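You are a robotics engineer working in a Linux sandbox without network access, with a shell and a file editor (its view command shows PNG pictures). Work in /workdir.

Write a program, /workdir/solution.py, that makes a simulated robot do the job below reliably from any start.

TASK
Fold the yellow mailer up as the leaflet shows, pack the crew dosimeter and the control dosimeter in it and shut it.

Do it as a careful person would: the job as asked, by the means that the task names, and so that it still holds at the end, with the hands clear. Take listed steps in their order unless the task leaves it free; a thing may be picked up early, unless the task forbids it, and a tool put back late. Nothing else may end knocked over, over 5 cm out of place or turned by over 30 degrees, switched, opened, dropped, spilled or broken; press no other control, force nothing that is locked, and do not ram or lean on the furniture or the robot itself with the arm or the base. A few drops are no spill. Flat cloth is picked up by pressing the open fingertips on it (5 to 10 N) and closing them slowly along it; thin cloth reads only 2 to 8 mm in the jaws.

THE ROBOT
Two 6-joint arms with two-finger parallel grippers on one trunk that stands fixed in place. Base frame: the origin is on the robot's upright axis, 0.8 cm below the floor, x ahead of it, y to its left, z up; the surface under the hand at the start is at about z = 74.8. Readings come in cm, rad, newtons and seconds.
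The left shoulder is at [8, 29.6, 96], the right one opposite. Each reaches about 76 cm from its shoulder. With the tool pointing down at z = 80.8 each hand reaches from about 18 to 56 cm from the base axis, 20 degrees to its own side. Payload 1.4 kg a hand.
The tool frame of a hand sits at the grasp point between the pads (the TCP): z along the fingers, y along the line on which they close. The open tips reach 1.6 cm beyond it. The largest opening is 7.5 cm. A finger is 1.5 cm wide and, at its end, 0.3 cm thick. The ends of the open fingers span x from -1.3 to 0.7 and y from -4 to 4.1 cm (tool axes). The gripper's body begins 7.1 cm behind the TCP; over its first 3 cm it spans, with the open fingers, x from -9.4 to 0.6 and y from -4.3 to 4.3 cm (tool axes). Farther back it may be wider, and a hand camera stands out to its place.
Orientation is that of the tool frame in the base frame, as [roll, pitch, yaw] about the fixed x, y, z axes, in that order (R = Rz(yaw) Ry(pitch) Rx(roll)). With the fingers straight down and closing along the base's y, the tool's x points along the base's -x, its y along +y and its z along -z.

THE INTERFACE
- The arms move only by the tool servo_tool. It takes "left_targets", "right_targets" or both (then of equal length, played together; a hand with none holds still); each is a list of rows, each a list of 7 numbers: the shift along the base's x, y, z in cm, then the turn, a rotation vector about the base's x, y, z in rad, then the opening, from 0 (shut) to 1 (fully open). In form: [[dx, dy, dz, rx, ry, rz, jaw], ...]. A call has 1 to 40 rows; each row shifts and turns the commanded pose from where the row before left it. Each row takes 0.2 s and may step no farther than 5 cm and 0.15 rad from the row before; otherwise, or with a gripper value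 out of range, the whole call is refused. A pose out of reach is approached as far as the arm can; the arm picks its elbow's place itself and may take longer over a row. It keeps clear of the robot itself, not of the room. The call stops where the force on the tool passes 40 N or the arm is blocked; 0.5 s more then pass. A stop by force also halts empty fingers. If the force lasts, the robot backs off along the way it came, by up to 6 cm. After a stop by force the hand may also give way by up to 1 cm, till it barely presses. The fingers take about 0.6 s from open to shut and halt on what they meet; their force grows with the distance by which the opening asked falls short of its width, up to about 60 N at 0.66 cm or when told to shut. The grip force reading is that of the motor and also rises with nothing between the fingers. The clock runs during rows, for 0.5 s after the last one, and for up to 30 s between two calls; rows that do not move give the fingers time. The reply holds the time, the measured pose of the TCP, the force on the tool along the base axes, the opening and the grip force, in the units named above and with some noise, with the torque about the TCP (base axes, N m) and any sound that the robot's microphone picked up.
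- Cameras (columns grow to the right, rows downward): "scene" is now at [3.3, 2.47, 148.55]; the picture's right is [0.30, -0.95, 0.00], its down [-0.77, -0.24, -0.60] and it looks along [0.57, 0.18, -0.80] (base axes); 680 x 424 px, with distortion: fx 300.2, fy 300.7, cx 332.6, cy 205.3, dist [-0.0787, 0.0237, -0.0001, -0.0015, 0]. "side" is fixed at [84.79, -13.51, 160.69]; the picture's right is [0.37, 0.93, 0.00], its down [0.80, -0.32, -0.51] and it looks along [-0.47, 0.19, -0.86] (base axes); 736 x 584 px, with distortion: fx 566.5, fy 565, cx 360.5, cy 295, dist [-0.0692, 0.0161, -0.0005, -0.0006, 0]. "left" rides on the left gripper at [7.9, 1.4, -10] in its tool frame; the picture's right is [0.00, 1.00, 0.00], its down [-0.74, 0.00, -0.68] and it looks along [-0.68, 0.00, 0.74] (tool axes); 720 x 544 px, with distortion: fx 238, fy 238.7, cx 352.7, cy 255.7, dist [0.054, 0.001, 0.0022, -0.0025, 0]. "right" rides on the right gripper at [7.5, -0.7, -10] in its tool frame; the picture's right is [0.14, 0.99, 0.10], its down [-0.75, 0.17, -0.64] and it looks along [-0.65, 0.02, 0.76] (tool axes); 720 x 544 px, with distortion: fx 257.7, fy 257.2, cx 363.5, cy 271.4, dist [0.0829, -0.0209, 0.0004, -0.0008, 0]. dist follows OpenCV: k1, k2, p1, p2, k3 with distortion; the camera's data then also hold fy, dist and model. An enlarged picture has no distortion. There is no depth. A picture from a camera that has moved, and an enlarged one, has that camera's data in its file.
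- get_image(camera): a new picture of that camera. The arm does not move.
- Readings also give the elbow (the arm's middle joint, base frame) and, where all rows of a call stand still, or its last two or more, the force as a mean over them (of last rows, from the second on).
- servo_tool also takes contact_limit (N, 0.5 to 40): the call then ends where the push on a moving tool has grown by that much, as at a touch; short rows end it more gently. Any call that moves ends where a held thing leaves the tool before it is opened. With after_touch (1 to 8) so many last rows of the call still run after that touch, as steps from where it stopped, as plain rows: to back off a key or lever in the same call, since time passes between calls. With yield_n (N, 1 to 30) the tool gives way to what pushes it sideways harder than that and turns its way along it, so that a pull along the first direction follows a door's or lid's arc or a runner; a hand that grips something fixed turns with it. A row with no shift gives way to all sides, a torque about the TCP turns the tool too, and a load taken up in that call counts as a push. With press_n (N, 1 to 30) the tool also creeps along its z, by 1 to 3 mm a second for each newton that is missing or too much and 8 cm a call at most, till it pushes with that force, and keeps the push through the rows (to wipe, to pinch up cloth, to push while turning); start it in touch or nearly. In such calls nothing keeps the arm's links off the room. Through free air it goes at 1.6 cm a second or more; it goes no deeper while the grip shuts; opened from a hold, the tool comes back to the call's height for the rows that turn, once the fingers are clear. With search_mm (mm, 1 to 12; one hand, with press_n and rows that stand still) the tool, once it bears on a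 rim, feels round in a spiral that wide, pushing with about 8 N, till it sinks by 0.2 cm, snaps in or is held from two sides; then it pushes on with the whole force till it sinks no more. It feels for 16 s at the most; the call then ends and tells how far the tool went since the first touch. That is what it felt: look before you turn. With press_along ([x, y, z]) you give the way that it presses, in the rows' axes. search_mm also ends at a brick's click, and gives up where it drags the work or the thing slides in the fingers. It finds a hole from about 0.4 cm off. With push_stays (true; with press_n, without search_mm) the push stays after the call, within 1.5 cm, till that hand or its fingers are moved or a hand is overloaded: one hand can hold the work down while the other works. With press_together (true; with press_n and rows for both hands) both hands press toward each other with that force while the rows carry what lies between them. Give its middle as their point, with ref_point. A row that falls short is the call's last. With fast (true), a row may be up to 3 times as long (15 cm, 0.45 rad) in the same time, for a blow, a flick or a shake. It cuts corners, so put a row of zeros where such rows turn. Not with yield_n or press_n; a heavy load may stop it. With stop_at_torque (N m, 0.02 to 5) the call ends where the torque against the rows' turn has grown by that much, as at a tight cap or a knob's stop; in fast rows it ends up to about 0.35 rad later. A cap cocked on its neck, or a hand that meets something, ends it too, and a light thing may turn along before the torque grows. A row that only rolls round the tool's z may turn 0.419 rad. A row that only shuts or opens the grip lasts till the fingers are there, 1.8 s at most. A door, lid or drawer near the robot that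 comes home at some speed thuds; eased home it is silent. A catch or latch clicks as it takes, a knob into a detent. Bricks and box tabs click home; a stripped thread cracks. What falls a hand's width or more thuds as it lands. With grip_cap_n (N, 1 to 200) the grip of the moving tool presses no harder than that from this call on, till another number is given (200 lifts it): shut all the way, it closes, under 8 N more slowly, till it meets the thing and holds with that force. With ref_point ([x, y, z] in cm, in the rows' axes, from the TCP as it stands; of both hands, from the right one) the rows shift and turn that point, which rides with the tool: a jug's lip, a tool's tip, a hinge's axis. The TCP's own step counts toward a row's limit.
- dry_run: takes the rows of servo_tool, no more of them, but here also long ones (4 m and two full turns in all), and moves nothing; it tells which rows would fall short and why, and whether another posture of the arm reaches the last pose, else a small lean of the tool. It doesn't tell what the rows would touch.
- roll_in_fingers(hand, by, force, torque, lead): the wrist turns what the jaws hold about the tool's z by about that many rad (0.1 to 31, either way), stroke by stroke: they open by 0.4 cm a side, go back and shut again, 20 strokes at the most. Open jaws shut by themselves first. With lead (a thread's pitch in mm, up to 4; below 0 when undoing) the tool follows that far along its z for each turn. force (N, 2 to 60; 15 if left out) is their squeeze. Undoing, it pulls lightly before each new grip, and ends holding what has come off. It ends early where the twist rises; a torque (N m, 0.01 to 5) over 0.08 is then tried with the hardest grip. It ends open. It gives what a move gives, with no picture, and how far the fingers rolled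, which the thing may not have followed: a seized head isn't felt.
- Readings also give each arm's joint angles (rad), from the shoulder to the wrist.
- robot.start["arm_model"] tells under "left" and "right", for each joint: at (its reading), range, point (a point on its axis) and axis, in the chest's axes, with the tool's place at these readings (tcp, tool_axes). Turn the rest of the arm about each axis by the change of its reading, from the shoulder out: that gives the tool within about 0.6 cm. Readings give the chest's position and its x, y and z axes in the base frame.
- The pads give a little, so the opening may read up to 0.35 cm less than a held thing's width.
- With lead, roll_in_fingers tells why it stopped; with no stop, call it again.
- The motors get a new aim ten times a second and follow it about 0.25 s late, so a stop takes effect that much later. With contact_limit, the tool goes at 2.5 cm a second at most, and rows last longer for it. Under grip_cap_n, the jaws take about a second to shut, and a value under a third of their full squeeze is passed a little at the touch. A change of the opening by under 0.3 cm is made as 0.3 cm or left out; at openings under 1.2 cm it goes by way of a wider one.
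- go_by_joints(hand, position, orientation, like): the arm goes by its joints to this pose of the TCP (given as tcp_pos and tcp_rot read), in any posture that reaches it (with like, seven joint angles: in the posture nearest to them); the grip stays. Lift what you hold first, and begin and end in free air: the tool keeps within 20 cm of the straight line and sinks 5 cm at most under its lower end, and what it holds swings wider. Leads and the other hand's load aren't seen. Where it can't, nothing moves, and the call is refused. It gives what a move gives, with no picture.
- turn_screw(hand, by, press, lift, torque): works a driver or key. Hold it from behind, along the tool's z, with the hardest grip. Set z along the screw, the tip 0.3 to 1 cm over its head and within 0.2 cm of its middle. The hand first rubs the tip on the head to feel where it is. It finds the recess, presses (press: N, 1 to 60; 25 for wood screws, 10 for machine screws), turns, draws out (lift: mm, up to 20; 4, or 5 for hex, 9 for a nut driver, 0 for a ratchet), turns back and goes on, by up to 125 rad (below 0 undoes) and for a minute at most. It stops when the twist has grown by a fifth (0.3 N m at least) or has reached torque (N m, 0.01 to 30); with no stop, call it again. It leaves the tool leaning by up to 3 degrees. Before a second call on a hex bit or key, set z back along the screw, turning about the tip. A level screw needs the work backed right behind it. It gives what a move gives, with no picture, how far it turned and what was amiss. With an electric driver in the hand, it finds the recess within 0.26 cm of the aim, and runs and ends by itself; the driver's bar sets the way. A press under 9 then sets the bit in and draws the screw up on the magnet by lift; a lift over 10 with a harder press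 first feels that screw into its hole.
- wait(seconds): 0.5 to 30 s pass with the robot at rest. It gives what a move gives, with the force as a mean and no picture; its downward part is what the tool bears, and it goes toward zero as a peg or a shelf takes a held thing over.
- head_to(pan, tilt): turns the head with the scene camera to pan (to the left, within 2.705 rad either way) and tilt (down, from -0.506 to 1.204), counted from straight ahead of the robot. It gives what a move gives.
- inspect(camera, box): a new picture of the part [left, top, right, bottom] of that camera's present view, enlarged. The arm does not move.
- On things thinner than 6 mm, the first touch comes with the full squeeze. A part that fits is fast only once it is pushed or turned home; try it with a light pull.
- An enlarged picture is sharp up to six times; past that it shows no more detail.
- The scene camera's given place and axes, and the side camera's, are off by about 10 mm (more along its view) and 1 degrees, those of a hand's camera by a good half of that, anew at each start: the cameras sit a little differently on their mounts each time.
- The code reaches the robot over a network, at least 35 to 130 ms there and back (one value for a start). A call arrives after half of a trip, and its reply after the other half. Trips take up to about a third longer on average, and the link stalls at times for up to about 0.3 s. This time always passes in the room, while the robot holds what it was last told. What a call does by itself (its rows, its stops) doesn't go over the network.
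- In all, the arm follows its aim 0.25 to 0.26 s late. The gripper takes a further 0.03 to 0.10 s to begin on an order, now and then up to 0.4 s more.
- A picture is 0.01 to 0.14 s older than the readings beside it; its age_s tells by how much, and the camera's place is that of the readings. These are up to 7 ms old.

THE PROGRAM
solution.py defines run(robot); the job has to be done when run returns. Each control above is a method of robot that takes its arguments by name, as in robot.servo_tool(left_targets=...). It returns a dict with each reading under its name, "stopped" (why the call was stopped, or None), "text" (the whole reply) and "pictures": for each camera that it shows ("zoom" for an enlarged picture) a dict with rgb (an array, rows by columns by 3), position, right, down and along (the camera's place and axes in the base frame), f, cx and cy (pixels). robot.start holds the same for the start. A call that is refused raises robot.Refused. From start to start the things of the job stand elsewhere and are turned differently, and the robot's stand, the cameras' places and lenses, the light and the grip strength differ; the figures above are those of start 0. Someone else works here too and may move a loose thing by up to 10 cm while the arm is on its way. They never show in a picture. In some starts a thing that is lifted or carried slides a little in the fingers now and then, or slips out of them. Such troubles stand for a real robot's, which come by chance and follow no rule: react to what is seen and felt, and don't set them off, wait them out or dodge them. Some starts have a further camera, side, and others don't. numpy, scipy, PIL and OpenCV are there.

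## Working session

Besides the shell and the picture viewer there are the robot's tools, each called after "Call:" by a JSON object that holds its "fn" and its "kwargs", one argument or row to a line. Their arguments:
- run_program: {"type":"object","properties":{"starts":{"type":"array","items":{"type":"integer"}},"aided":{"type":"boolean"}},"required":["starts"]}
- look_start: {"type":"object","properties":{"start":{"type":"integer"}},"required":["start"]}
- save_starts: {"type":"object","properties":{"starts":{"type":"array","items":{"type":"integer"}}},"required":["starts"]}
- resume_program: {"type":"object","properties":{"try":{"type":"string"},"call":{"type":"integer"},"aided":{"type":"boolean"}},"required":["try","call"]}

Start 0 reads:
t: 0.0
left_tcp_pos: [31.9, 23.22, 95.92]
left_tcp_rot: [-3.134, 0.0, -3.14]
left_contact_force: [-0.1, 0.5, 0.1]
left_torque: [0.0, 0.0, 0.03]
left_finger_gap: 7.5
left_grip_force: 0.1
left_joint angles: [0.216, 0.148, 0.0, 1.749, 1.243, 1.564, 0.218]
left_elbow: [11.79, 28.7, 122.1]
right_tcp_pos: [27.18, -1.59, 95.99]
right_tcp_rot: [3.131, -0.002, -3.138]
right_contact_force: [0.5, -0.5, -0.2]
right_torque: [0.0, -0.03, 0.0]
right_finger_gap: 7.5
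right_grip_force: 0.1
right_joint angles: [0.834, 0.424, 0.0, 1.389, 1.323, 1.562, 0.833]
right_elbow: [14.6, -20.51, 120.08]
chest position: [0.0, -0.01, 95.99]
chest axes: [[1.0, 0.0004, 0.0], [-0.0004, 1.0, 0.0], [0.0, 0.0, 1.0]]
head pan, tilt: [0.302, 0.932]
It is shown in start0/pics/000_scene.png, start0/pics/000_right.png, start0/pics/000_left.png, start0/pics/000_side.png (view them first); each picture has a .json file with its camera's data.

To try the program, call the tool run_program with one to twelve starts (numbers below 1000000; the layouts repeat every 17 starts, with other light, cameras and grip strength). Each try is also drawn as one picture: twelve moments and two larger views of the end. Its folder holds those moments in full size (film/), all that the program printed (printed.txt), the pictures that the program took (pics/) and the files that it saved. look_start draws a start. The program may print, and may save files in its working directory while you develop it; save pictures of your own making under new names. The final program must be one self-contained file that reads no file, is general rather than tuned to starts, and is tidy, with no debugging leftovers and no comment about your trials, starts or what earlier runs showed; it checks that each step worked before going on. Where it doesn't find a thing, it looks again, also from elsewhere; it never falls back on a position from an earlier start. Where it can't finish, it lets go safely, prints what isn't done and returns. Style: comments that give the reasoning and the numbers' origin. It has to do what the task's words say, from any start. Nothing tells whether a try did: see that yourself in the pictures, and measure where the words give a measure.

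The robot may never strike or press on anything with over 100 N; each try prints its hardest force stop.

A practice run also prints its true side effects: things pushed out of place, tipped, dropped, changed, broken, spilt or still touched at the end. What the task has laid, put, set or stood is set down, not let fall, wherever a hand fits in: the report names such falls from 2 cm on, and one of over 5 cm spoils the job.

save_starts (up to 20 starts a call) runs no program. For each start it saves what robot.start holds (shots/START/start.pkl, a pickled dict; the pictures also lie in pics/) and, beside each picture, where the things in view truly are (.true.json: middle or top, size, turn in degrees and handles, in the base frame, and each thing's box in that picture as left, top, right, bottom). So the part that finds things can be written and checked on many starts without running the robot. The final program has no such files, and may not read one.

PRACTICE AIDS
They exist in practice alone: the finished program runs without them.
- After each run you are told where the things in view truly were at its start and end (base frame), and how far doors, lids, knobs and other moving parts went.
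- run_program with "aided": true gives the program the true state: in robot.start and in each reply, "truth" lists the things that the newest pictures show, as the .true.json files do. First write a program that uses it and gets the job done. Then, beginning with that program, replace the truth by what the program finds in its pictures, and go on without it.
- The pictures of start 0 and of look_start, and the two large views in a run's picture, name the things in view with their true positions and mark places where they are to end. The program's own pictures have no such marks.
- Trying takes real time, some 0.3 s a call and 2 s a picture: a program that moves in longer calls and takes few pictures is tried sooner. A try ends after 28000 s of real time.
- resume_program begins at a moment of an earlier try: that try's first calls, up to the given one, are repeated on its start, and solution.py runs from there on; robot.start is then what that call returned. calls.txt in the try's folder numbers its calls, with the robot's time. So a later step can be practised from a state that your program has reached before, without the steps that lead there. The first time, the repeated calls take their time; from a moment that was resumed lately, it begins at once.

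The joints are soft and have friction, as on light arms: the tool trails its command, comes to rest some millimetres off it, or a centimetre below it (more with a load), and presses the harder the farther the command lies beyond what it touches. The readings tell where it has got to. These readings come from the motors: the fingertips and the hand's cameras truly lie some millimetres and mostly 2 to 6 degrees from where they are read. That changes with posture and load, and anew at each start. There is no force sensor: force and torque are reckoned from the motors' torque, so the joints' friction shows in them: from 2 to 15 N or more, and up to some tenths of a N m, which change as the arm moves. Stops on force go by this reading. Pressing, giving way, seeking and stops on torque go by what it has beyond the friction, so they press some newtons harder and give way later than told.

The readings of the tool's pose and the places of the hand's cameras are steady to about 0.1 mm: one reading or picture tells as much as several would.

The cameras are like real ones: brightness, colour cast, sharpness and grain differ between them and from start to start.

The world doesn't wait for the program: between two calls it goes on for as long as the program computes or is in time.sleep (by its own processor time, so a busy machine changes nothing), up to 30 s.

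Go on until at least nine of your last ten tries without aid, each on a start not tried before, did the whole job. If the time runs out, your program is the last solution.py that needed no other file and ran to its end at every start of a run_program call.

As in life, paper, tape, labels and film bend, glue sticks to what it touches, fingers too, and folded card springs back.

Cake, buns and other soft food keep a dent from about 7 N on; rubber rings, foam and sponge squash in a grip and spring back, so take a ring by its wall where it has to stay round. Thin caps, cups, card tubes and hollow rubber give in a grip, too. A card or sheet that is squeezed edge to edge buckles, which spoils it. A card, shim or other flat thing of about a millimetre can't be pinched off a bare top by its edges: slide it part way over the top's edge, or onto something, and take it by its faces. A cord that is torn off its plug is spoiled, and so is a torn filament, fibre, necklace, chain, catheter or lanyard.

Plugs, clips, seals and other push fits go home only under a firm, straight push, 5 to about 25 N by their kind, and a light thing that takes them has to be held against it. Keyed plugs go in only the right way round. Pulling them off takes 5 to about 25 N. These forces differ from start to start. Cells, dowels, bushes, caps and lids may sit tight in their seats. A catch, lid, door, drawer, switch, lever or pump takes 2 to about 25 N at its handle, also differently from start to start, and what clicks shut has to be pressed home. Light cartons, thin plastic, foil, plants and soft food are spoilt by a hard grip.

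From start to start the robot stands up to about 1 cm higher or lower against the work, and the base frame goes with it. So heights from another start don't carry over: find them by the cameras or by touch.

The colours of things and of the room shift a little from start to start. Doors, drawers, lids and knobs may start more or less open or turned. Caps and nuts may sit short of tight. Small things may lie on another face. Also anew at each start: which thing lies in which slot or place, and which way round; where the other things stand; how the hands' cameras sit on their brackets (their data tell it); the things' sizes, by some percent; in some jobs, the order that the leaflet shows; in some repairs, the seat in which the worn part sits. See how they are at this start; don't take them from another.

```bash
cd /workdir; ls -laR . | head -50; cat start0/pics/*.json; nproc; free -g; python3 -c "import cv2, scipy, numpy; print(cv2.__version__, scipy.__version__, numpy.__version__)"
```

```text
.:
total 16
drwxr-xr-x  4 agent agent 4096 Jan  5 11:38 .
drwxr-xr-x 22 root  root  4096 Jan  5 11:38 ..
drwxr-xr-x  2 agent agent 4096 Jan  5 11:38 pics
drwxr-xr-x  3 agent agent 4096 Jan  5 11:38 start0

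./pics:
total 8
drwxr-xr-x 2 agent agent 4096 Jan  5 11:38 .
drwxr-xr-x 4 agent agent 4096 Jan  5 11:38 ..

./start0:
total 12
drwxr-xr-x 3 agent agent 4096 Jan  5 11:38 .
drwxr-xr-x 4 agent agent 4096 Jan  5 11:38 ..
drwxr-xr-x 2 agent agent 4096 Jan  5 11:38 pics

./start0/pics:
total 2072
drwxr-xr-x 2 agent agent   4096 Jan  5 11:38 .
drwxr-xr-x 3 agent agent   4096 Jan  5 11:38 ..
-rw-r--r-- 1 agent agent    266 Jan  1  1970 000_left.json
-rw-r--r-- 1 agent agent 530591 Jan  1  1970 000_left.png
-rw-r--r-- 1 agent agent    273 Jan  1  1970 000_right.json
-rw-r--r-- 1 agent agent 536306 Jan  1  1970 000_right.png
-rw-r--r-- 1 agent agent    273 Jan  1  1970 000_scene.json
-rw-r--r-- 1 agent agent 380796 Jan  1  1970 000_scene.png
-rw-r--r-- 1 agent agent    274 Jan  1  1970 000_side.json
-rw-r--r-- 1 agent agent 645707 Jan  1  1970 000_side.png
{"position": [24.0, 24.7, 105.89], "right": [0.0018, 1.0, -0.0069], "down": [0.737, 0.0034, 0.6759], "along": [0.6759, -0.0064, -0.737], "f": 238.0, "cx": 352.7, "cy": 255.7, "fy": 238.7, "dist": [0.054, 0.001, 0.0022, -0.0025, 0], "model": "radial", "age_s": 0.022}{"position": [19.61, -2.5, 106.06], "right": [-0.1421, 0.986, -0.0868], "down": [0.749, 0.1644, 0.6418], "along": [0.6472, 0.0262, -0.7619], "f": 257.7, "cx": 363.5, "cy": 271.4, "fy": 257.2, "dist": [0.0829, -0.0209, 0.0004, -0.0008, 0], "model": "radial", "age_s": 0.028}{"position": [3.3, 2.47, 148.55], "right": [0.2979, -0.9546, 0.0], "down": [-0.7664, -0.2392, -0.5961], "along": [0.5691, 0.1776, -0.8029], "f": 300.2, "cx": 332.6, "cy": 205.3, "fy": 300.7, "dist": [-0.0787, 0.0237, -0.0001, -0.0015, 0], "model": "radial", "age_s": 0.035}{"position": [84.79, -13.51, 160.69], "right": [0.3714, 0.9285, 0.0], "down": [0.8008, -0.3203, -0.506], "along": [-0.4698, 0.1879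, -0.8625], "f": 566.5, "cx": 360.5, "cy": 295.0, "fy": 565.0, "dist": [-0.0692, 0.0161, -0.0005, -0.0006, 0], "model": "radial", "age_s": 0.03}2
               total        used        free      shared  buff/cache   available
Mem:               3           0           3           0           0           3
Swap:              0           0           0
4.12.0 1.16.1 2.3.5
```

View /workdir/start0/pics/000_scene.png

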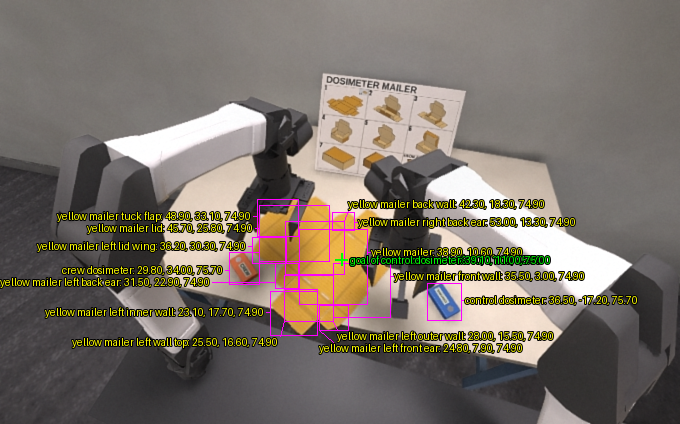

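View /workdir/start0/pics/000_right.png

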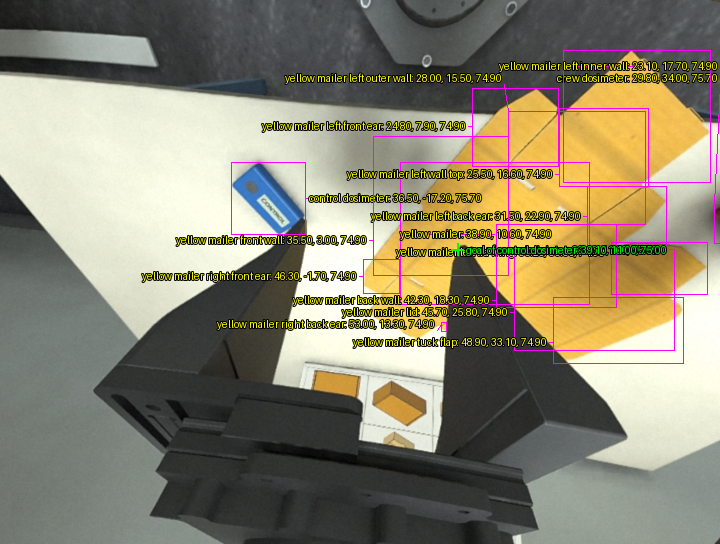

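View /workdir/start0/pics/000_left.png

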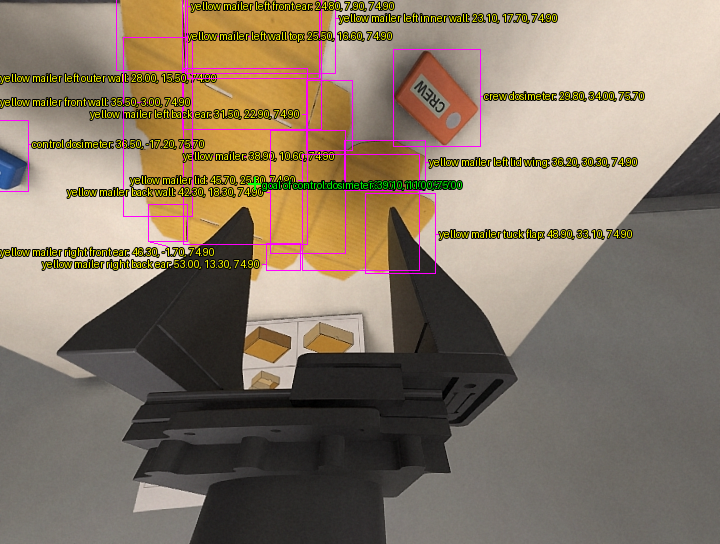

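View /workdir/start0/pics/000_side.png

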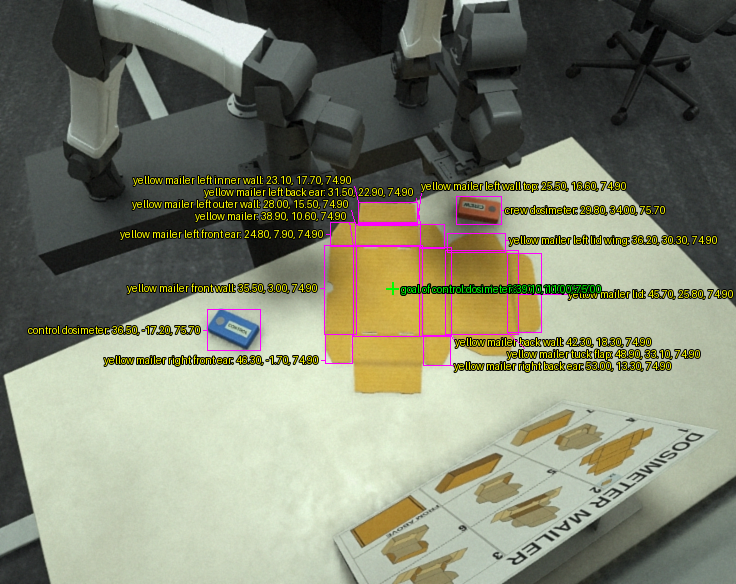

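Call:
{"fn": "save_starts", "kwargs": {
  "starts": [0,1,2,3,4,5,6,7,8,9,10,11,12,13,14,15,16]
}}

```text
shots/0: start.pkl, pics/000_scene.true.json, pics/000_right.true.json, pics/000_left.true.json, pics/000_side.true.json
shots/1: start.pkl, pics/000_scene.true.json, pics/000_right.true.json, pics/000_left.true.json, pics/000_side.true.json
shots/2: start.pkl, pics/000_scene.true.json, pics/000_right.true.json, pics/000_left.true.json, pics/000_side.true.json
shots/3: start.pkl, pics/000_scene.true.json, pics/000_right.true.json, pics/000_left.true.json, pics/000_side.true.json
shots/4: start.pkl, pics/000_scene.true.json, pics/000_right.true.json, pics/000_left.true.json, pics/000_side.true.json
shots/5: start.pkl, pics/000_scene.true.json, pics/000_right.true.json, pics/000_left.true.json, pics/000_side.true.json
shots/6: start.pkl, pics/000_scene.true.json, pics/000_right.true.json, pics/000_left.true.json, pics/000_side.true.json
shots/7: start.pkl, pics/000_scene.true.json, pics/000_right.true.json, pics/000_left.true.json, pics/000_side.true.json
shots/8: start.pkl, pics/000_scene.true.json, pics/000_right.true.json, pics/000_left.true.json, pics/000_side.true.json
shots/9: start.pkl, pics/000_scene.true.json, pics/000_right.true.json, pics/000_left.true.json, pics/000_side.true.json
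shots/10: start.pkl, pics/000_scene.true.json, pics/000_right.true.json, pics/000_left.true.json, pics/000_side.true.json
shots/11: start.pkl, pics/000_scene.true.json, pics/000_right.true.json, pics/000_left.true.json, pics/000_side.true.json
shots/12: start.pkl, pics/000_scene.true.json, pics/000_right.true.json, pics/000_left.true.json, pics/000_side.true.json
shots/13: start.pkl, pics/000_scene.true.json, pics/000_right.true.json, pics/000_left.true.json, pics/000_side.true.json
shots/14: start.pkl, pics/000_scene.true.json, pics/000_right.true.json, pics/000_left.true.json, pics/000_side.true.json
shots/15: start.pkl, pics/000_scene.true.json, pics/000_right.true.json, pics/000_left.true.json, pics/000_side.true.json
shots/16: start.pkl, pics/000_scene.true.json, pics/000_right.true.json, pics/000_left.true.json, pics/000_side.true.json
```

```bash
cd /workdir; ls -R shots | head -60; cat shots/0/pics/*side*.true.json
```

```text
shots:
0
1
10
11
12
13
14
15
16
2
3
4
5
6
7
8
9

shots/0:
pics
start.pkl

shots/0/pics:
000_left.json
000_left.png
000_left.true.json
000_right.json
000_right.png
000_right.true.json
000_scene.json
000_scene.png
000_scene.true.json
000_side.json
000_side.png
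000_side.true.json

shots/1:
pics
start.pkl

shots/1/pics:
000_left.json
000_left.png
000_left.true.json
000_right.json
000_right.png
000_right.true.json
000_scene.json
000_scene.png
000_scene.true.json
000_side.json
000_side.png
000_side.true.json

shots/10:
pics
start.pkl

shots/10/pics:
{"time_s": 0.0, "things": [{"name": "yellow mailer", "centre": [38.9, 10.6, 74.9], "size": [18.8, 11.8, 0.2], "yaw": -24.0, "tilt": 0, "foot_top_z": [74.8, 75.0], "box": [353, 245, 422, 336]}, {"name": "crew dosimeter", "centre": [29.8, 34.0, 75.7], "size": [8.0, 4.5, 1.8], "yaw": -125.0, "tilt": 0, "foot_top_z": [74.8, 76.6], "box": [456, 196, 501, 224]}, {"name": "yellow mailer inside", "top": [39.1, 11.0, 75.0], "size": [14.9, 9.2], "yaw": -24.0}, {"name": "control dosimeter", "centre": [36.5, -17.2, 75.7], "size": [8.0, 4.5, 1.8], "yaw": 42.0, "tilt": 0, "foot_top_z": [74.8, 76.6], "box": [207, 309, 260, 350]}, {"name": "yellow mailer left back ear", "centre": [31.5, 22.9, 74.9], "handles": [[29.4, 23.5, 74.9]], "moves": "turns", "axis": [0.41, 0.91, 0.0], "pivot": [33.9, 22.0, 74.9], "now": 0.0, "shut_open": [90.0, 0.0], "box": [420, 224, 444, 248]}, {"name": "yellow mailer left lid wing", "centre": [36.2, 30.3, 74.9], "handles": [[35.4, 32.1, 74.9]], "moves": "turns", "axis": [0.41, 0.91, 0.0], "pivot": [37.8, 29.2, 74.9], "now": 0.0, "shut_open": [90.0, 0.0], "box": [447, 233, 505, 252]}, {"name": "yellow mailer left outer wall", "centre": [28.0, 15.5, 74.9], "moves": "turns", "axis": [0.41, 0.91, 0.0], "pivot": [30.3, 14.5, 74.9], "now": -0.0, "shut_open": [90.0, 0.0], "box": [355, 224, 420, 246]}, {"name": "yellow mailer front wall", "centre": [35.5, 3.0, 74.9], "moves": "turns", "axis": [-0.91, 0.41, 0.0], "pivot": [36.5, 5.2, 74.9], "now": 0.0, "shut_open": [90.0, 0.0], "box":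 [324, 245, 356, 334]}, {"name": "yellow mailer left wall top", "centre": [25.5, 16.6, 74.9], "moves": "turns", "axis": [0.41, 0.91, 0.0], "pivot": [25.8, 16.5, 74.9], "now": 0.0, "shut_open": [90.0, 0.0], "box": [358, 222, 417, 225]}, {"name": "yellow mailer left inner wall", "centre": [23.1, 17.7, 74.9], "handles": [[21.6, 18.3, 74.9]], "moves": "turns", "axis": [0.41, 0.91, 0.0], "pivot": [25.3, 16.7, 74.9], "now": 0.0, "shut_open": [90.0, 0.0], "box": [358, 202, 417, 223]}, {"name": "yellow mailer left front ear", "centre": [24.8, 7.9, 74.9], "handles": [[23.0, 9.1, 74.9]], "moves": "turns", "axis": [0.41, 0.91, 0.0], "pivot": [27.1, 6.7, 74.9], "now": -0.0, "shut_open": [90.0, 0.0], "box": [330, 222, 355, 246]}, {"name": "yellow mailer back wall", "centre": [42.3, 18.3, 74.9], "moves": "turns", "axis": [0.91, -0.41, 0.0], "pivot": [41.3, 16.0, 74.9], "now": -0.0, "shut_open": [90.0, 0.0], "box": [419, 247, 451, 336]}, {"name": "yellow mailer lid", "centre": [45.7, 25.8, 74.9], "moves": "turns", "axis": [0.91, -0.41, 0.0], "pivot": [43.3, 20.5, 74.9], "now": -0.0, "shut_open": [90.0, 0.0], "box": [445, 250, 518, 334]}, {"name": "yellow mailer right front ear", "centre": [46.3, -1.7, 74.9], "handles": [[48.4, -2.2, 74.9]], "moves": "turns", "axis": [-0.41, -0.91, 0.0], "pivot": [43.9, -0.8, 74.9], "now": -0.0, "shut_open": [90.0, 0.0], "box": [325, 334, 352, 363]}, {"name": "yellow mailer tuck flap", "centre": [48.9, 33.1, 74.9], "handles": [[49.5, 34.3, 74.9]], "moves": "turns", "axis": [0.91, -0.41, 0.0], "pivot": [48.0, 31.1, 74.9], "now": -0.0, "shut_open": [90.0, 0.0], "box": [507, 253, 541, 332]}, {"name": "yellow mailer right back ear", "centre": [53.0, 13.3, 74.9], "handles": [[54.8, 12.2, 74.9]], "moves": "turns", "axis": [-0.41, -0.91, 0.0], "pivot": [50.7,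 14.6, 74.9], "now": 0.0, "shut_open": [90.0, 0.0], "box": [423, 335, 450, 365]}]}
```

```bash
cd /workdir; cat > /tmp/t.py <<'E'
import json,glob,pickle,numpy as np
for s in range(17):
    T={}
    for f in glob.glob(f'shots/{s}/pics/*.true.json'):
        for t in json.load(open(f))['things']: T[t['name']]=t
    st=pickle.load(open(f'shots/{s}/start.pkl','rb'))
    m=T['yellow mailer']
    print(s,m['centre'],m['size'],m['yaw'],'crew',T['crew dosimeter']['centre'],T['crew dosimeter']['size'],T['crew dosimeter']['yaw'],'ctl',T['control dosimeter']['centre'],T['control dosimeter']['yaw'], st['left_tcp_pos'],st['right_tcp_pos'],list(st['pictures']), [n for n in T if 'mailer' not in n and 'dosim' not in n])
st=pickle.load(open(f'shots/0/start.pkl','rb'))
for k,v in st.items():
    if k!='pictures': print(k,':',v)
print({k:(v if k!='rgb' else v.shape) for k,v in st['pictures']['scene'].items()})
E
python3 /tmp/t.py
python3 - <<'E'
from PIL import Image
for cam,(w,h) in (('scene',(680,424)),('side',(736,584))):
    W=Image.new('RGB',(w*3,h*3))
    for i in range(9):
        im=Image.open(f'/workdir/shots/{i}/pics/000_{cam}.png'); print(cam,i,im.size)
        W.paste(im.resize((w,h)),((i%3)*w,(i//3)*h))
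    W.save(f'/tmp/{cam}.png')
E
```

```text
0 [38.9, 10.6, 74.9] [18.8, 11.8, 0.2] -24.0 crew [29.8, 34.0, 75.7] [8.0, 4.5, 1.8] -125.0 ctl [36.5, -17.2, 75.7] 42.0 [31.9, 23.22, 95.92] [27.18, -1.59, 95.99] ['scene', 'right', 'left', 'side'] []
1 [34.0, 6.8, 74.6] [15.8, 11.9, 0.2] 158.0 crew [48.6, 28.5, 75.5] [8.4, 4.7, 1.9] -20.0 ctl [38.6, -32.6, 75.5] -73.0 [34.76, 19.08, 95.75] [32.42, -8.48, 95.7] ['scene', 'right', 'left', 'side'] []
2 [41.5, 1.8, 74.5] [16.4, 12.9, 0.2] -86.0 crew [55.3, 28.2, 75.4] [8.2, 4.6, 1.9] -135.0 ctl [35.5, -31.3, 75.4] 84.0 [26.02, 46.65, 98.91] [31.37, -11.23, 95.56] ['scene', 'right', 'left', 'side'] []
3 [50.0, 9.0, 74.8] [18.2, 11.4, 0.2] 88.0 crew [52.1, 33.3, 75.6] [8.3, 4.7, 1.7] -22.0 ctl [45.7, -19.1, 75.6] 24.0 [23.32, 49.55, 95.9] [28.63, -42.96, 95.73] ['scene', 'right', 'left', 'side'] []
4 [34.5, 8.2, 73.1] [15.6, 12.7, 0.2] 167.0 crew [39.2, 33.5, 74.0] [8.0, 4.5, 1.8] 178.0 ctl [24.7, -35.6, 74.0] 143.0 [24.03, 48.82, 101.4] [32.26, -9.14, 94.26] ['scene', 'right', 'left', 'side'] []
5 [35.9, 5.3, 74.4] [16.9, 11.0, 0.2] -90.0 crew [42.8, -28.7, 75.2] [8.1, 4.6, 1.8] 54.0 ctl [41.0, 36.2, 75.2] -145.0 [32.42, 22.78, 98.86] [32.63, -7.61, 95.47] ['scene', 'right', 'left', 'side'] []
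6 [38.7, -3.1, 73.4] [16.6, 12.8, 0.2] -80.0 crew [51.8, 21.9, 74.2] [8.1, 4.5, 1.7] 178.0 ctl [52.6, -33.0, 74.2] 44.0 [27.68, 44.66, 100.25] [30.43, -13.8, 97.07] ['scene', 'right', 'left', 'side'] []
7 [40.1, -6.8, 74.1] [18.0, 12.2, 0.2] -136.0 crew [52.9, 24.5, 74.9] [9.1, 5.2, 1.9] -6.0 ctl [25.9, -36.6, 74.9] -35.0 [35.89, 47.81, 95.1] [34.07, -19.88, 95.21] ['scene', 'right', 'left', 'side'] []
8 [42.3, 14.4, 74.8] [17.1, 12.2, 0.2] -100.0 crew [57.0, 46.3, 75.5] [8.5, 4.8, 1.7] 93.0 ctl [71.0, -13.6, 75.5] -82.0 [31.95, 23.36, 95.87] [29.78, -39.91, 95.65] ['scene', 'right', 'left', 'side'] []
9 [39.1, 1.0, 73.5] [16.4, 12.7, 0.2] -139.0 crew [61.1, -29.0, 74.3] [8.8, 5.0, 1.8] -17.0 ctl [48.5, 25.6, 74.3] 27.0 [26.1, 8.61, 98.93] [26.19, -46.63, 98.93] ['scene', 'right', 'left', 'side'] []
10 [37.0, 8.6, 74.0] [17.1, 12.6, 0.2] 136.0 crew [31.6, 36.0, 74.7] [8.8, 5.0, 1.7] -143.0 ctl [37.7, -18.5, 74.7] -109.0 [29.54, 26.33, 95.05] [27.14, -3.72, 98.47] ['scene', 'right', 'left', 'side'] []
11 [48.1, -3.7, 73.1] [18.3, 11.5, 0.2] -156.0 crew [46.0, 21.0, 73.9] [8.2, 4.6, 1.8] 113.0 ctl [42.7, -33.2, 73.9] -131.0 [27.71, 44.4, 97.05] [33.69, -20.58, 98.34] ['scene', 'right', 'left', 'side'] []
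12 [46.7, -2.7, 73.8] [17.4, 10.6, 0.2] 149.0 crew [46.4, -32.5, 74.5] [8.6, 4.9, 1.7] 29.0 ctl [44.5, 24.6, 74.5] 131.0 [27.3, 44.69, 99.83] [31.25, -54.7, 94.92] ['scene', 'right', 'left', 'side'] []
13 [39.2, -14.1, 75.0] [17.3, 12.5, 0.2] -97.0 crew [53.0, -32.5, 75.8] [7.9, 4.5, 1.8] -120.0 ctl [36.0, 25.2, 75.8] -134.0 [27.42, 3.47, 96.16] [34.16, -25.82, 96.03] ['scene', 'right', 'left', 'side'] []
14 [43.8, -9.5, 73.9] [17.7, 11.9, 0.2] -57.0 crew [67.1, -20.5, 74.6] [8.8, 5.0, 1.7] -28.0 ctl [37.9, 23.4, 74.6] -160.0 [31.99, 8.63, 95.01] [30.53, -13.51, 101.19] ['scene', 'right', 'left', 'side'] []
15 [52.3, -7.7, 74.0] [17.0, 11.2, 0.2] 119.0 crew [38.6, -32.8, 74.8] [8.0, 4.5, 1.9] 124.0 ctl [65.8, 23.3, 74.8] -32.0 [35.44, 49.1, 95.13] [29.96, -14.85, 97.94] ['scene', 'right', 'left', 'side'] []
16 [46.5, -12.4, 73.5] [18.4, 11.8, 0.2] -72.0 crew [57.0, 13.3, 74.3] [8.3, 4.7, 1.8] 167.0 ctl [61.3, -36.4, 74.3] 0.0 [37.09, 45.93, 94.5] [22.05, -50.64, 99.44] ['scene', 'right', 'left', 'side'] []
stopped : None
text : t: 0.0
left_tcp_pos: [31.9, 23.22, 95.92]
left_tcp_rot: [-3.134, 0.0, -3.14]
left_contact_force: [-0.1, 0.5, 0.1]
left_torque: [0.0, 0.0, 0.03]
left_finger_gap: 7.5
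left_grip_force: 0.1
left_joint angles: [0.216, 0.148, 0.0, 1.749, 1.243, 1.564, 0.218]
left_elbow: [11.79, 28.7, 122.1]
right_tcp_pos: [27.18, -1.59, 95.99]
right_tcp_rot: [3.131, -0.002, -3.138]
right_contact_force: [0.5, -0.5, -0.2]
right_torque: [0.0, -0.03, 0.0]
right_finger_gap: 7.5
right_grip_force: 0.1
right_joint angles: [0.834, 0.424, 0.0, 1.389, 1.323, 1.562, 0.833]
right_elbow: [14.6, -20.51, 120.08]
chest position: [0.0, -0.01, 95.99]
chest axes: [[1.0, 0.0004, 0.0], [-0.0004, 1.0, 0.0], [0.0, 0.0, 1.0]]
head pan, tilt: [0.302, 0.932]
t : 0.0
left_tcp_pos : [31.9, 23.22, 95.92]
left_tcp_rot : [-3.134, 0.0, -3.14]
left_contact_force : [-0.1, 0.5, 0.1]
left_torque : [0.0, 0.0, 0.03]
left_finger_gap : 7.5
left_grip_force : 0.1
left_joint angles : [0.216, 0.148, 0.0, 1.749, 1.243, 1.564, 0.218]
left_elbow : [11.79, 28.7, 122.1]
right_tcp_pos : [27.18, -1.59, 95.99]
right_tcp_rot : [3.131, -0.002, -3.138]
right_contact_force : [0.5, -0.5, -0.2]
right_torque : [0.0, -0.03, 0.0]
right_finger_gap : 7.5
right_grip_force : 0.1
right_joint angles : [0.834, 0.424, 0.0, 1.389, 1.323, 1.562, 0.833]
right_elbow : [14.6, -20.51, 120.08]
chest position : [0.0, -0.01, 95.99]
chest axes : [[1.0, 0.0004, 0.0], [-0.0004, 1.0, 0.0], [0.0, 0.0, 1.0]]
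head pan, tilt : [0.302, 0.932]
arm_model : {'left': {'at': [0.21712, 0.1487, 0.0, 1.74812, 1.24337, 1.56399, 0.21834], 'range': [[-2.58309, 3.01942], [-1.53589, 2.05949], [0.0, 0.0], [0.03491, 3.05433], [-1.53589, 1.53589], [0.03491, 3.10669], [-2.05949, 2.05949]], 'point': [[6.0, 30.0, -4.09], [7.95, 29.57, 0.0], [7.95, 29.57, 0.0], [11.77, 28.72, 26.11], [36.31, 23.31, 23.94], [40.18, 22.46, 16.55], [36.32, 23.29, 13.01]], 'axis': [[0.0, 0.0, -1.0], [0.2154, 0.9765, 0.0], [0.0, 0.0, 0.0], [0.2154, 0.9765, 0.0], [0.2154, 0.9765, 0.0], [0.9765, -0.2154, 0.0014], [0.0001, 0.007, 1.0]], 'slides': [False, False, False, False, False, False, False], 'tcp': [31.92, 23.19, -0.08], 'tool_axes': [[-1.0, -0.0013, 0.0001], [-0.0013, 1.0, -0.007], [-0.0001, -0.007, -1.0]]}, 'right': {'at': [0.83427, 0.42394, 0.0, 1.38911, 1.32261, 1.56259, 0.832], 'range': [[-2.58309, 3.01942], [-1.53589, 2.05949], [0.0, 0.0], [0.03491, 3.05433], [-1.53589, 1.53589], [0.03491, 3.10669], [-2.05949, 2.05949]], 'point': [[6.0, -30.0, -4.09], [7.34, -28.52, 0.0], [7.34, -28.52, 0.0], [14.64, -20.47, 24.06], [31.58, -1.78, 24.01], [34.26, 1.17, 16.63], [31.6, -1.72, 13.08]], 'axis': [[0.0, 0.0, 1.0], [-0.7408, 0.6717, 0.0], [0.0, 0.0, 0.0], [-0.7408, 0.6717, 0.0], [-0.7408, 0.6717, 0.0], [-0.6717, -0.7408, -0.0059], [-0.0021, 0.0099, -1.0]], 'slides': [False, False, False, False, False, False, False], 'tcp': [27.18, -1.6, -0.01], 'tool_axes': [[-1.0, -0.0024, 0.0021], [-0.0024, 1.0, 0.0099], [-0.0021, 0.0099, -1.0]]}}
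{'position': array([  3.3 ,   2.47, 148.55]), 'right': array([ 0.2979, -0.9546,  0.    ]), 'down': array([-0.7664, -0.2392, -0.5961]), 'along': array([ 0.5691,  0.1776, -0.8029]), 'f': 300.2, 'cx': 332.6, 'cy': 205.3, 'fy': 300.7, 'dist': array([-0.0787,  0.0237, -0.0001, -0.0015,  0.    ]), 'model': 'radial', 'age_s': 0.035, 'rgb': (424, 680, 3)}
scene 0 (680, 424)
scene 1 (680, 424)
scene 2 (680, 424)
scene 3 (680, 424)
scene 4 (680, 424)
scene 5 (680, 424)
scene 6 (680, 424)
scene 7 (680, 424)
scene 8 (680, 424)
side 0 (736, 584)
side 1 (736, 584)
side 2 (736, 584)
side 3 (736, 584)
side 4 (736, 584)
side 5 (736, 584)
side 6 (736, 584)
side 7 (736, 584)
side 8 (736, 584)
```

View /tmp/scene.png

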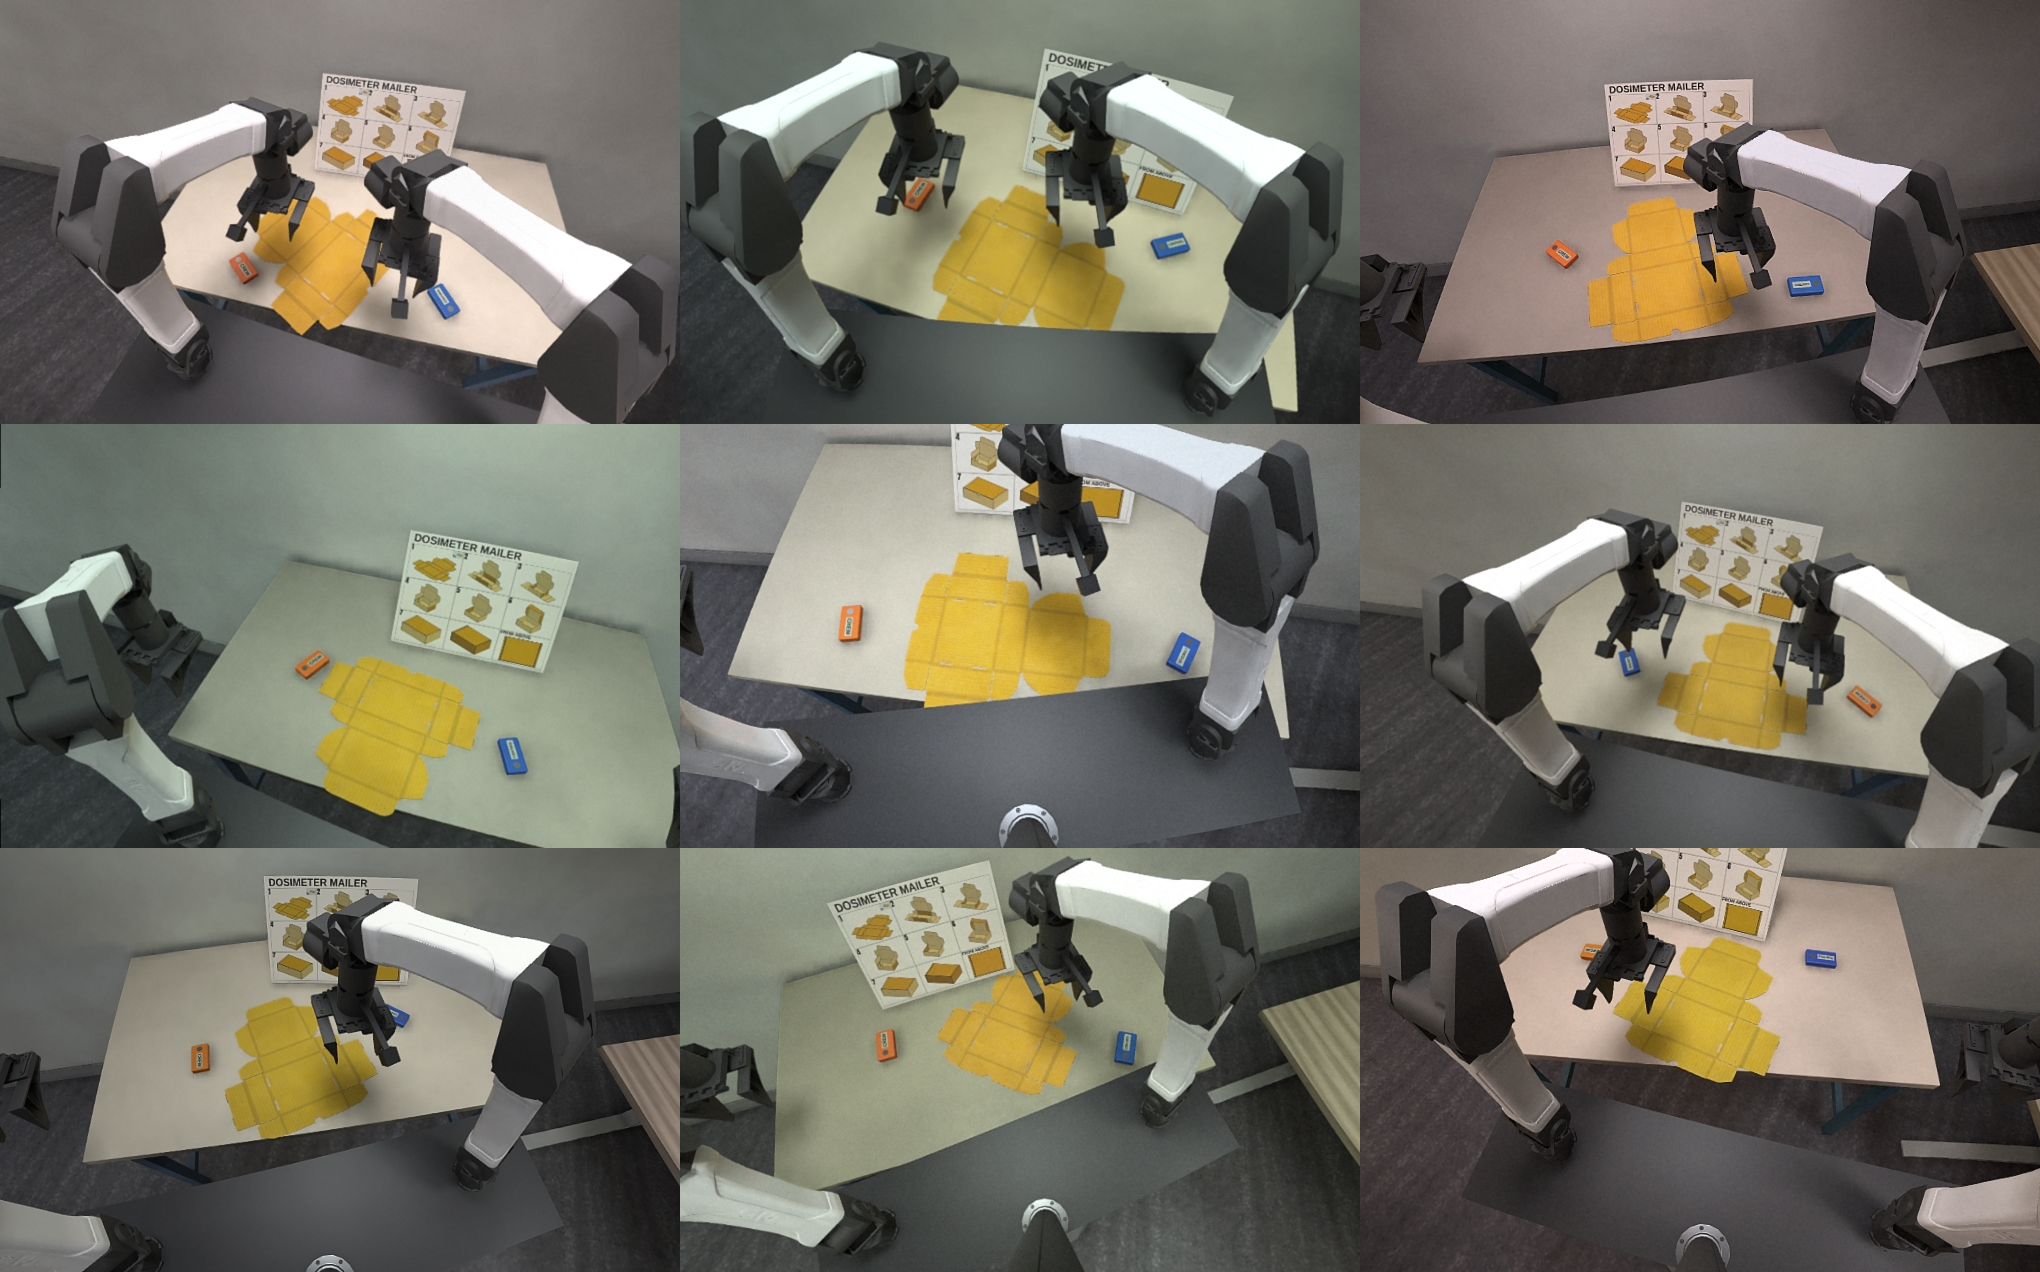

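View /tmp/side.png

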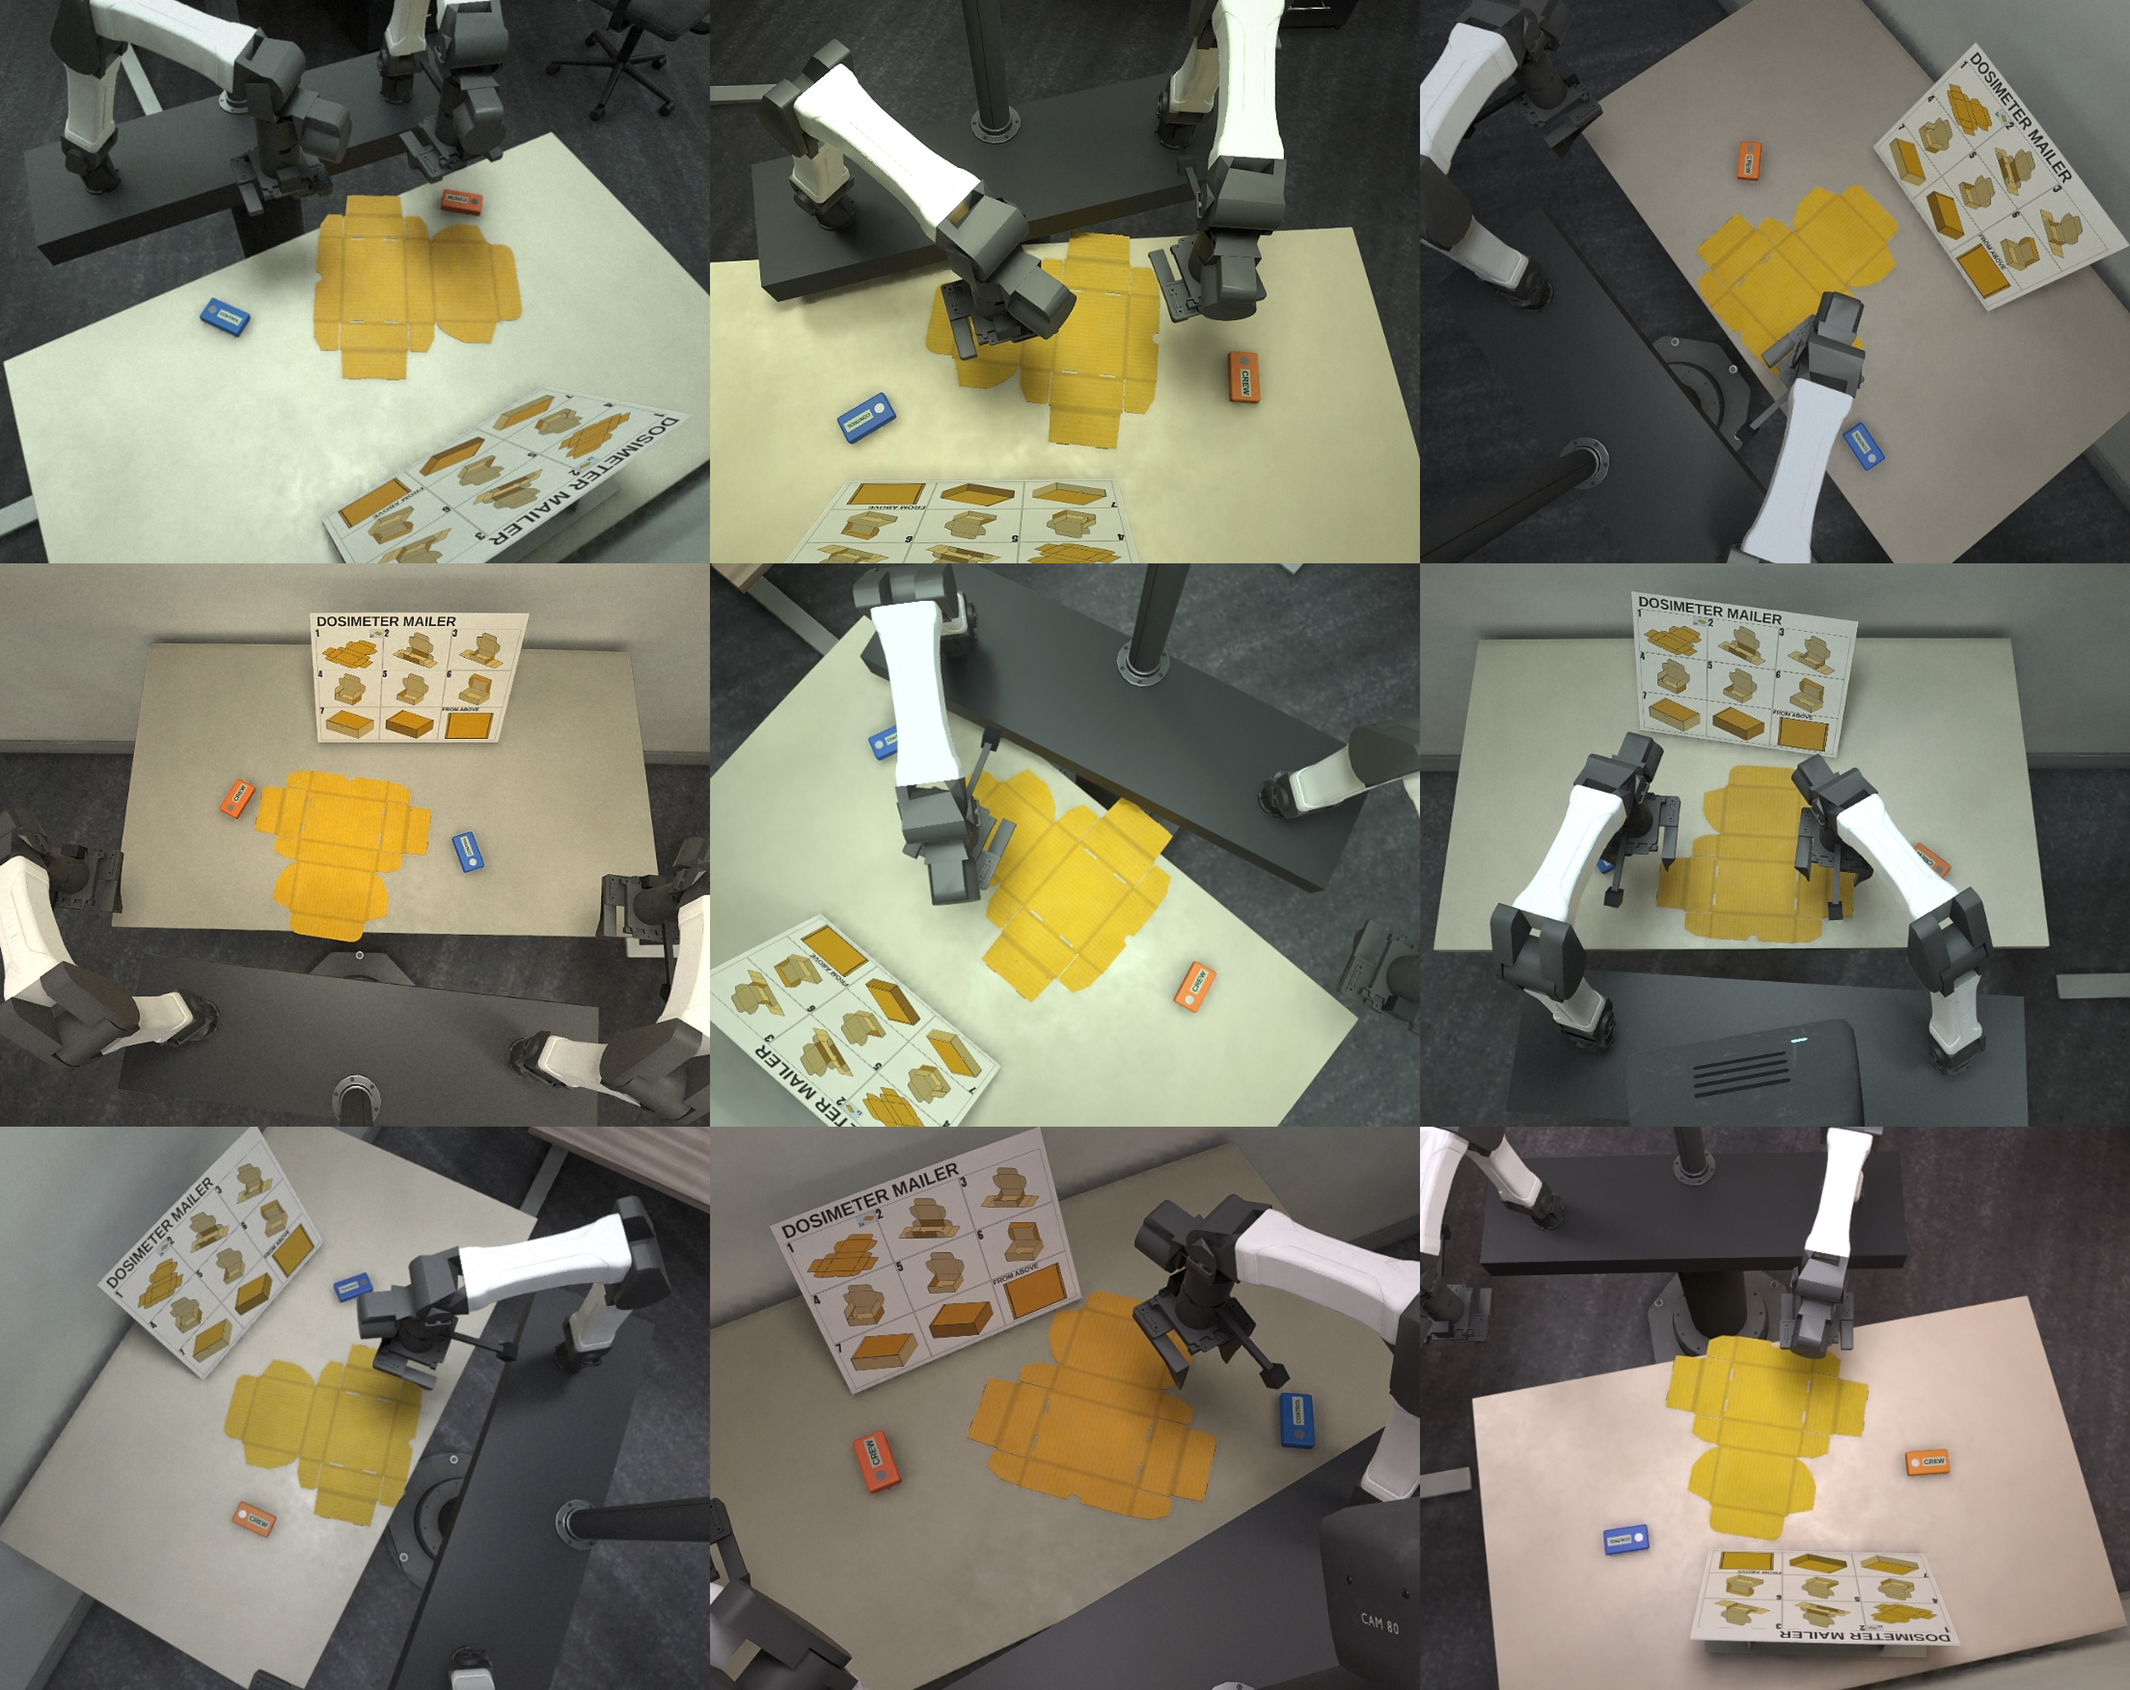

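```bash
cd /workdir; cat > solution.py <<'E'
import numpy as np, json
def run(robot):
    r=robot.inspect(camera='side',box=[315,40,555,195])
    print(r['text'])
    print(json.dumps(r.get('truth')))
    r=robot.inspect(camera='scene',box=[390,105,490,180])
    r=robot.inspect(camera='scene',box=[480,120,580,195])
    r=robot.inspect(camera='scene',box=[385,155,485,230])
    r=robot.inspect(camera='scene',box=[470,170,570,250])
    r=robot.inspect(camera='scene',box=[300,220,500,400])
    r=robot.inspect(camera='side',box=[250,200,460,400])
    print(r['text'])
    print(json.dumps(r.get('truth')))
    print([a for a in dir(robot) if not a.startswith('_')])
E
```

```text
(no output)
```

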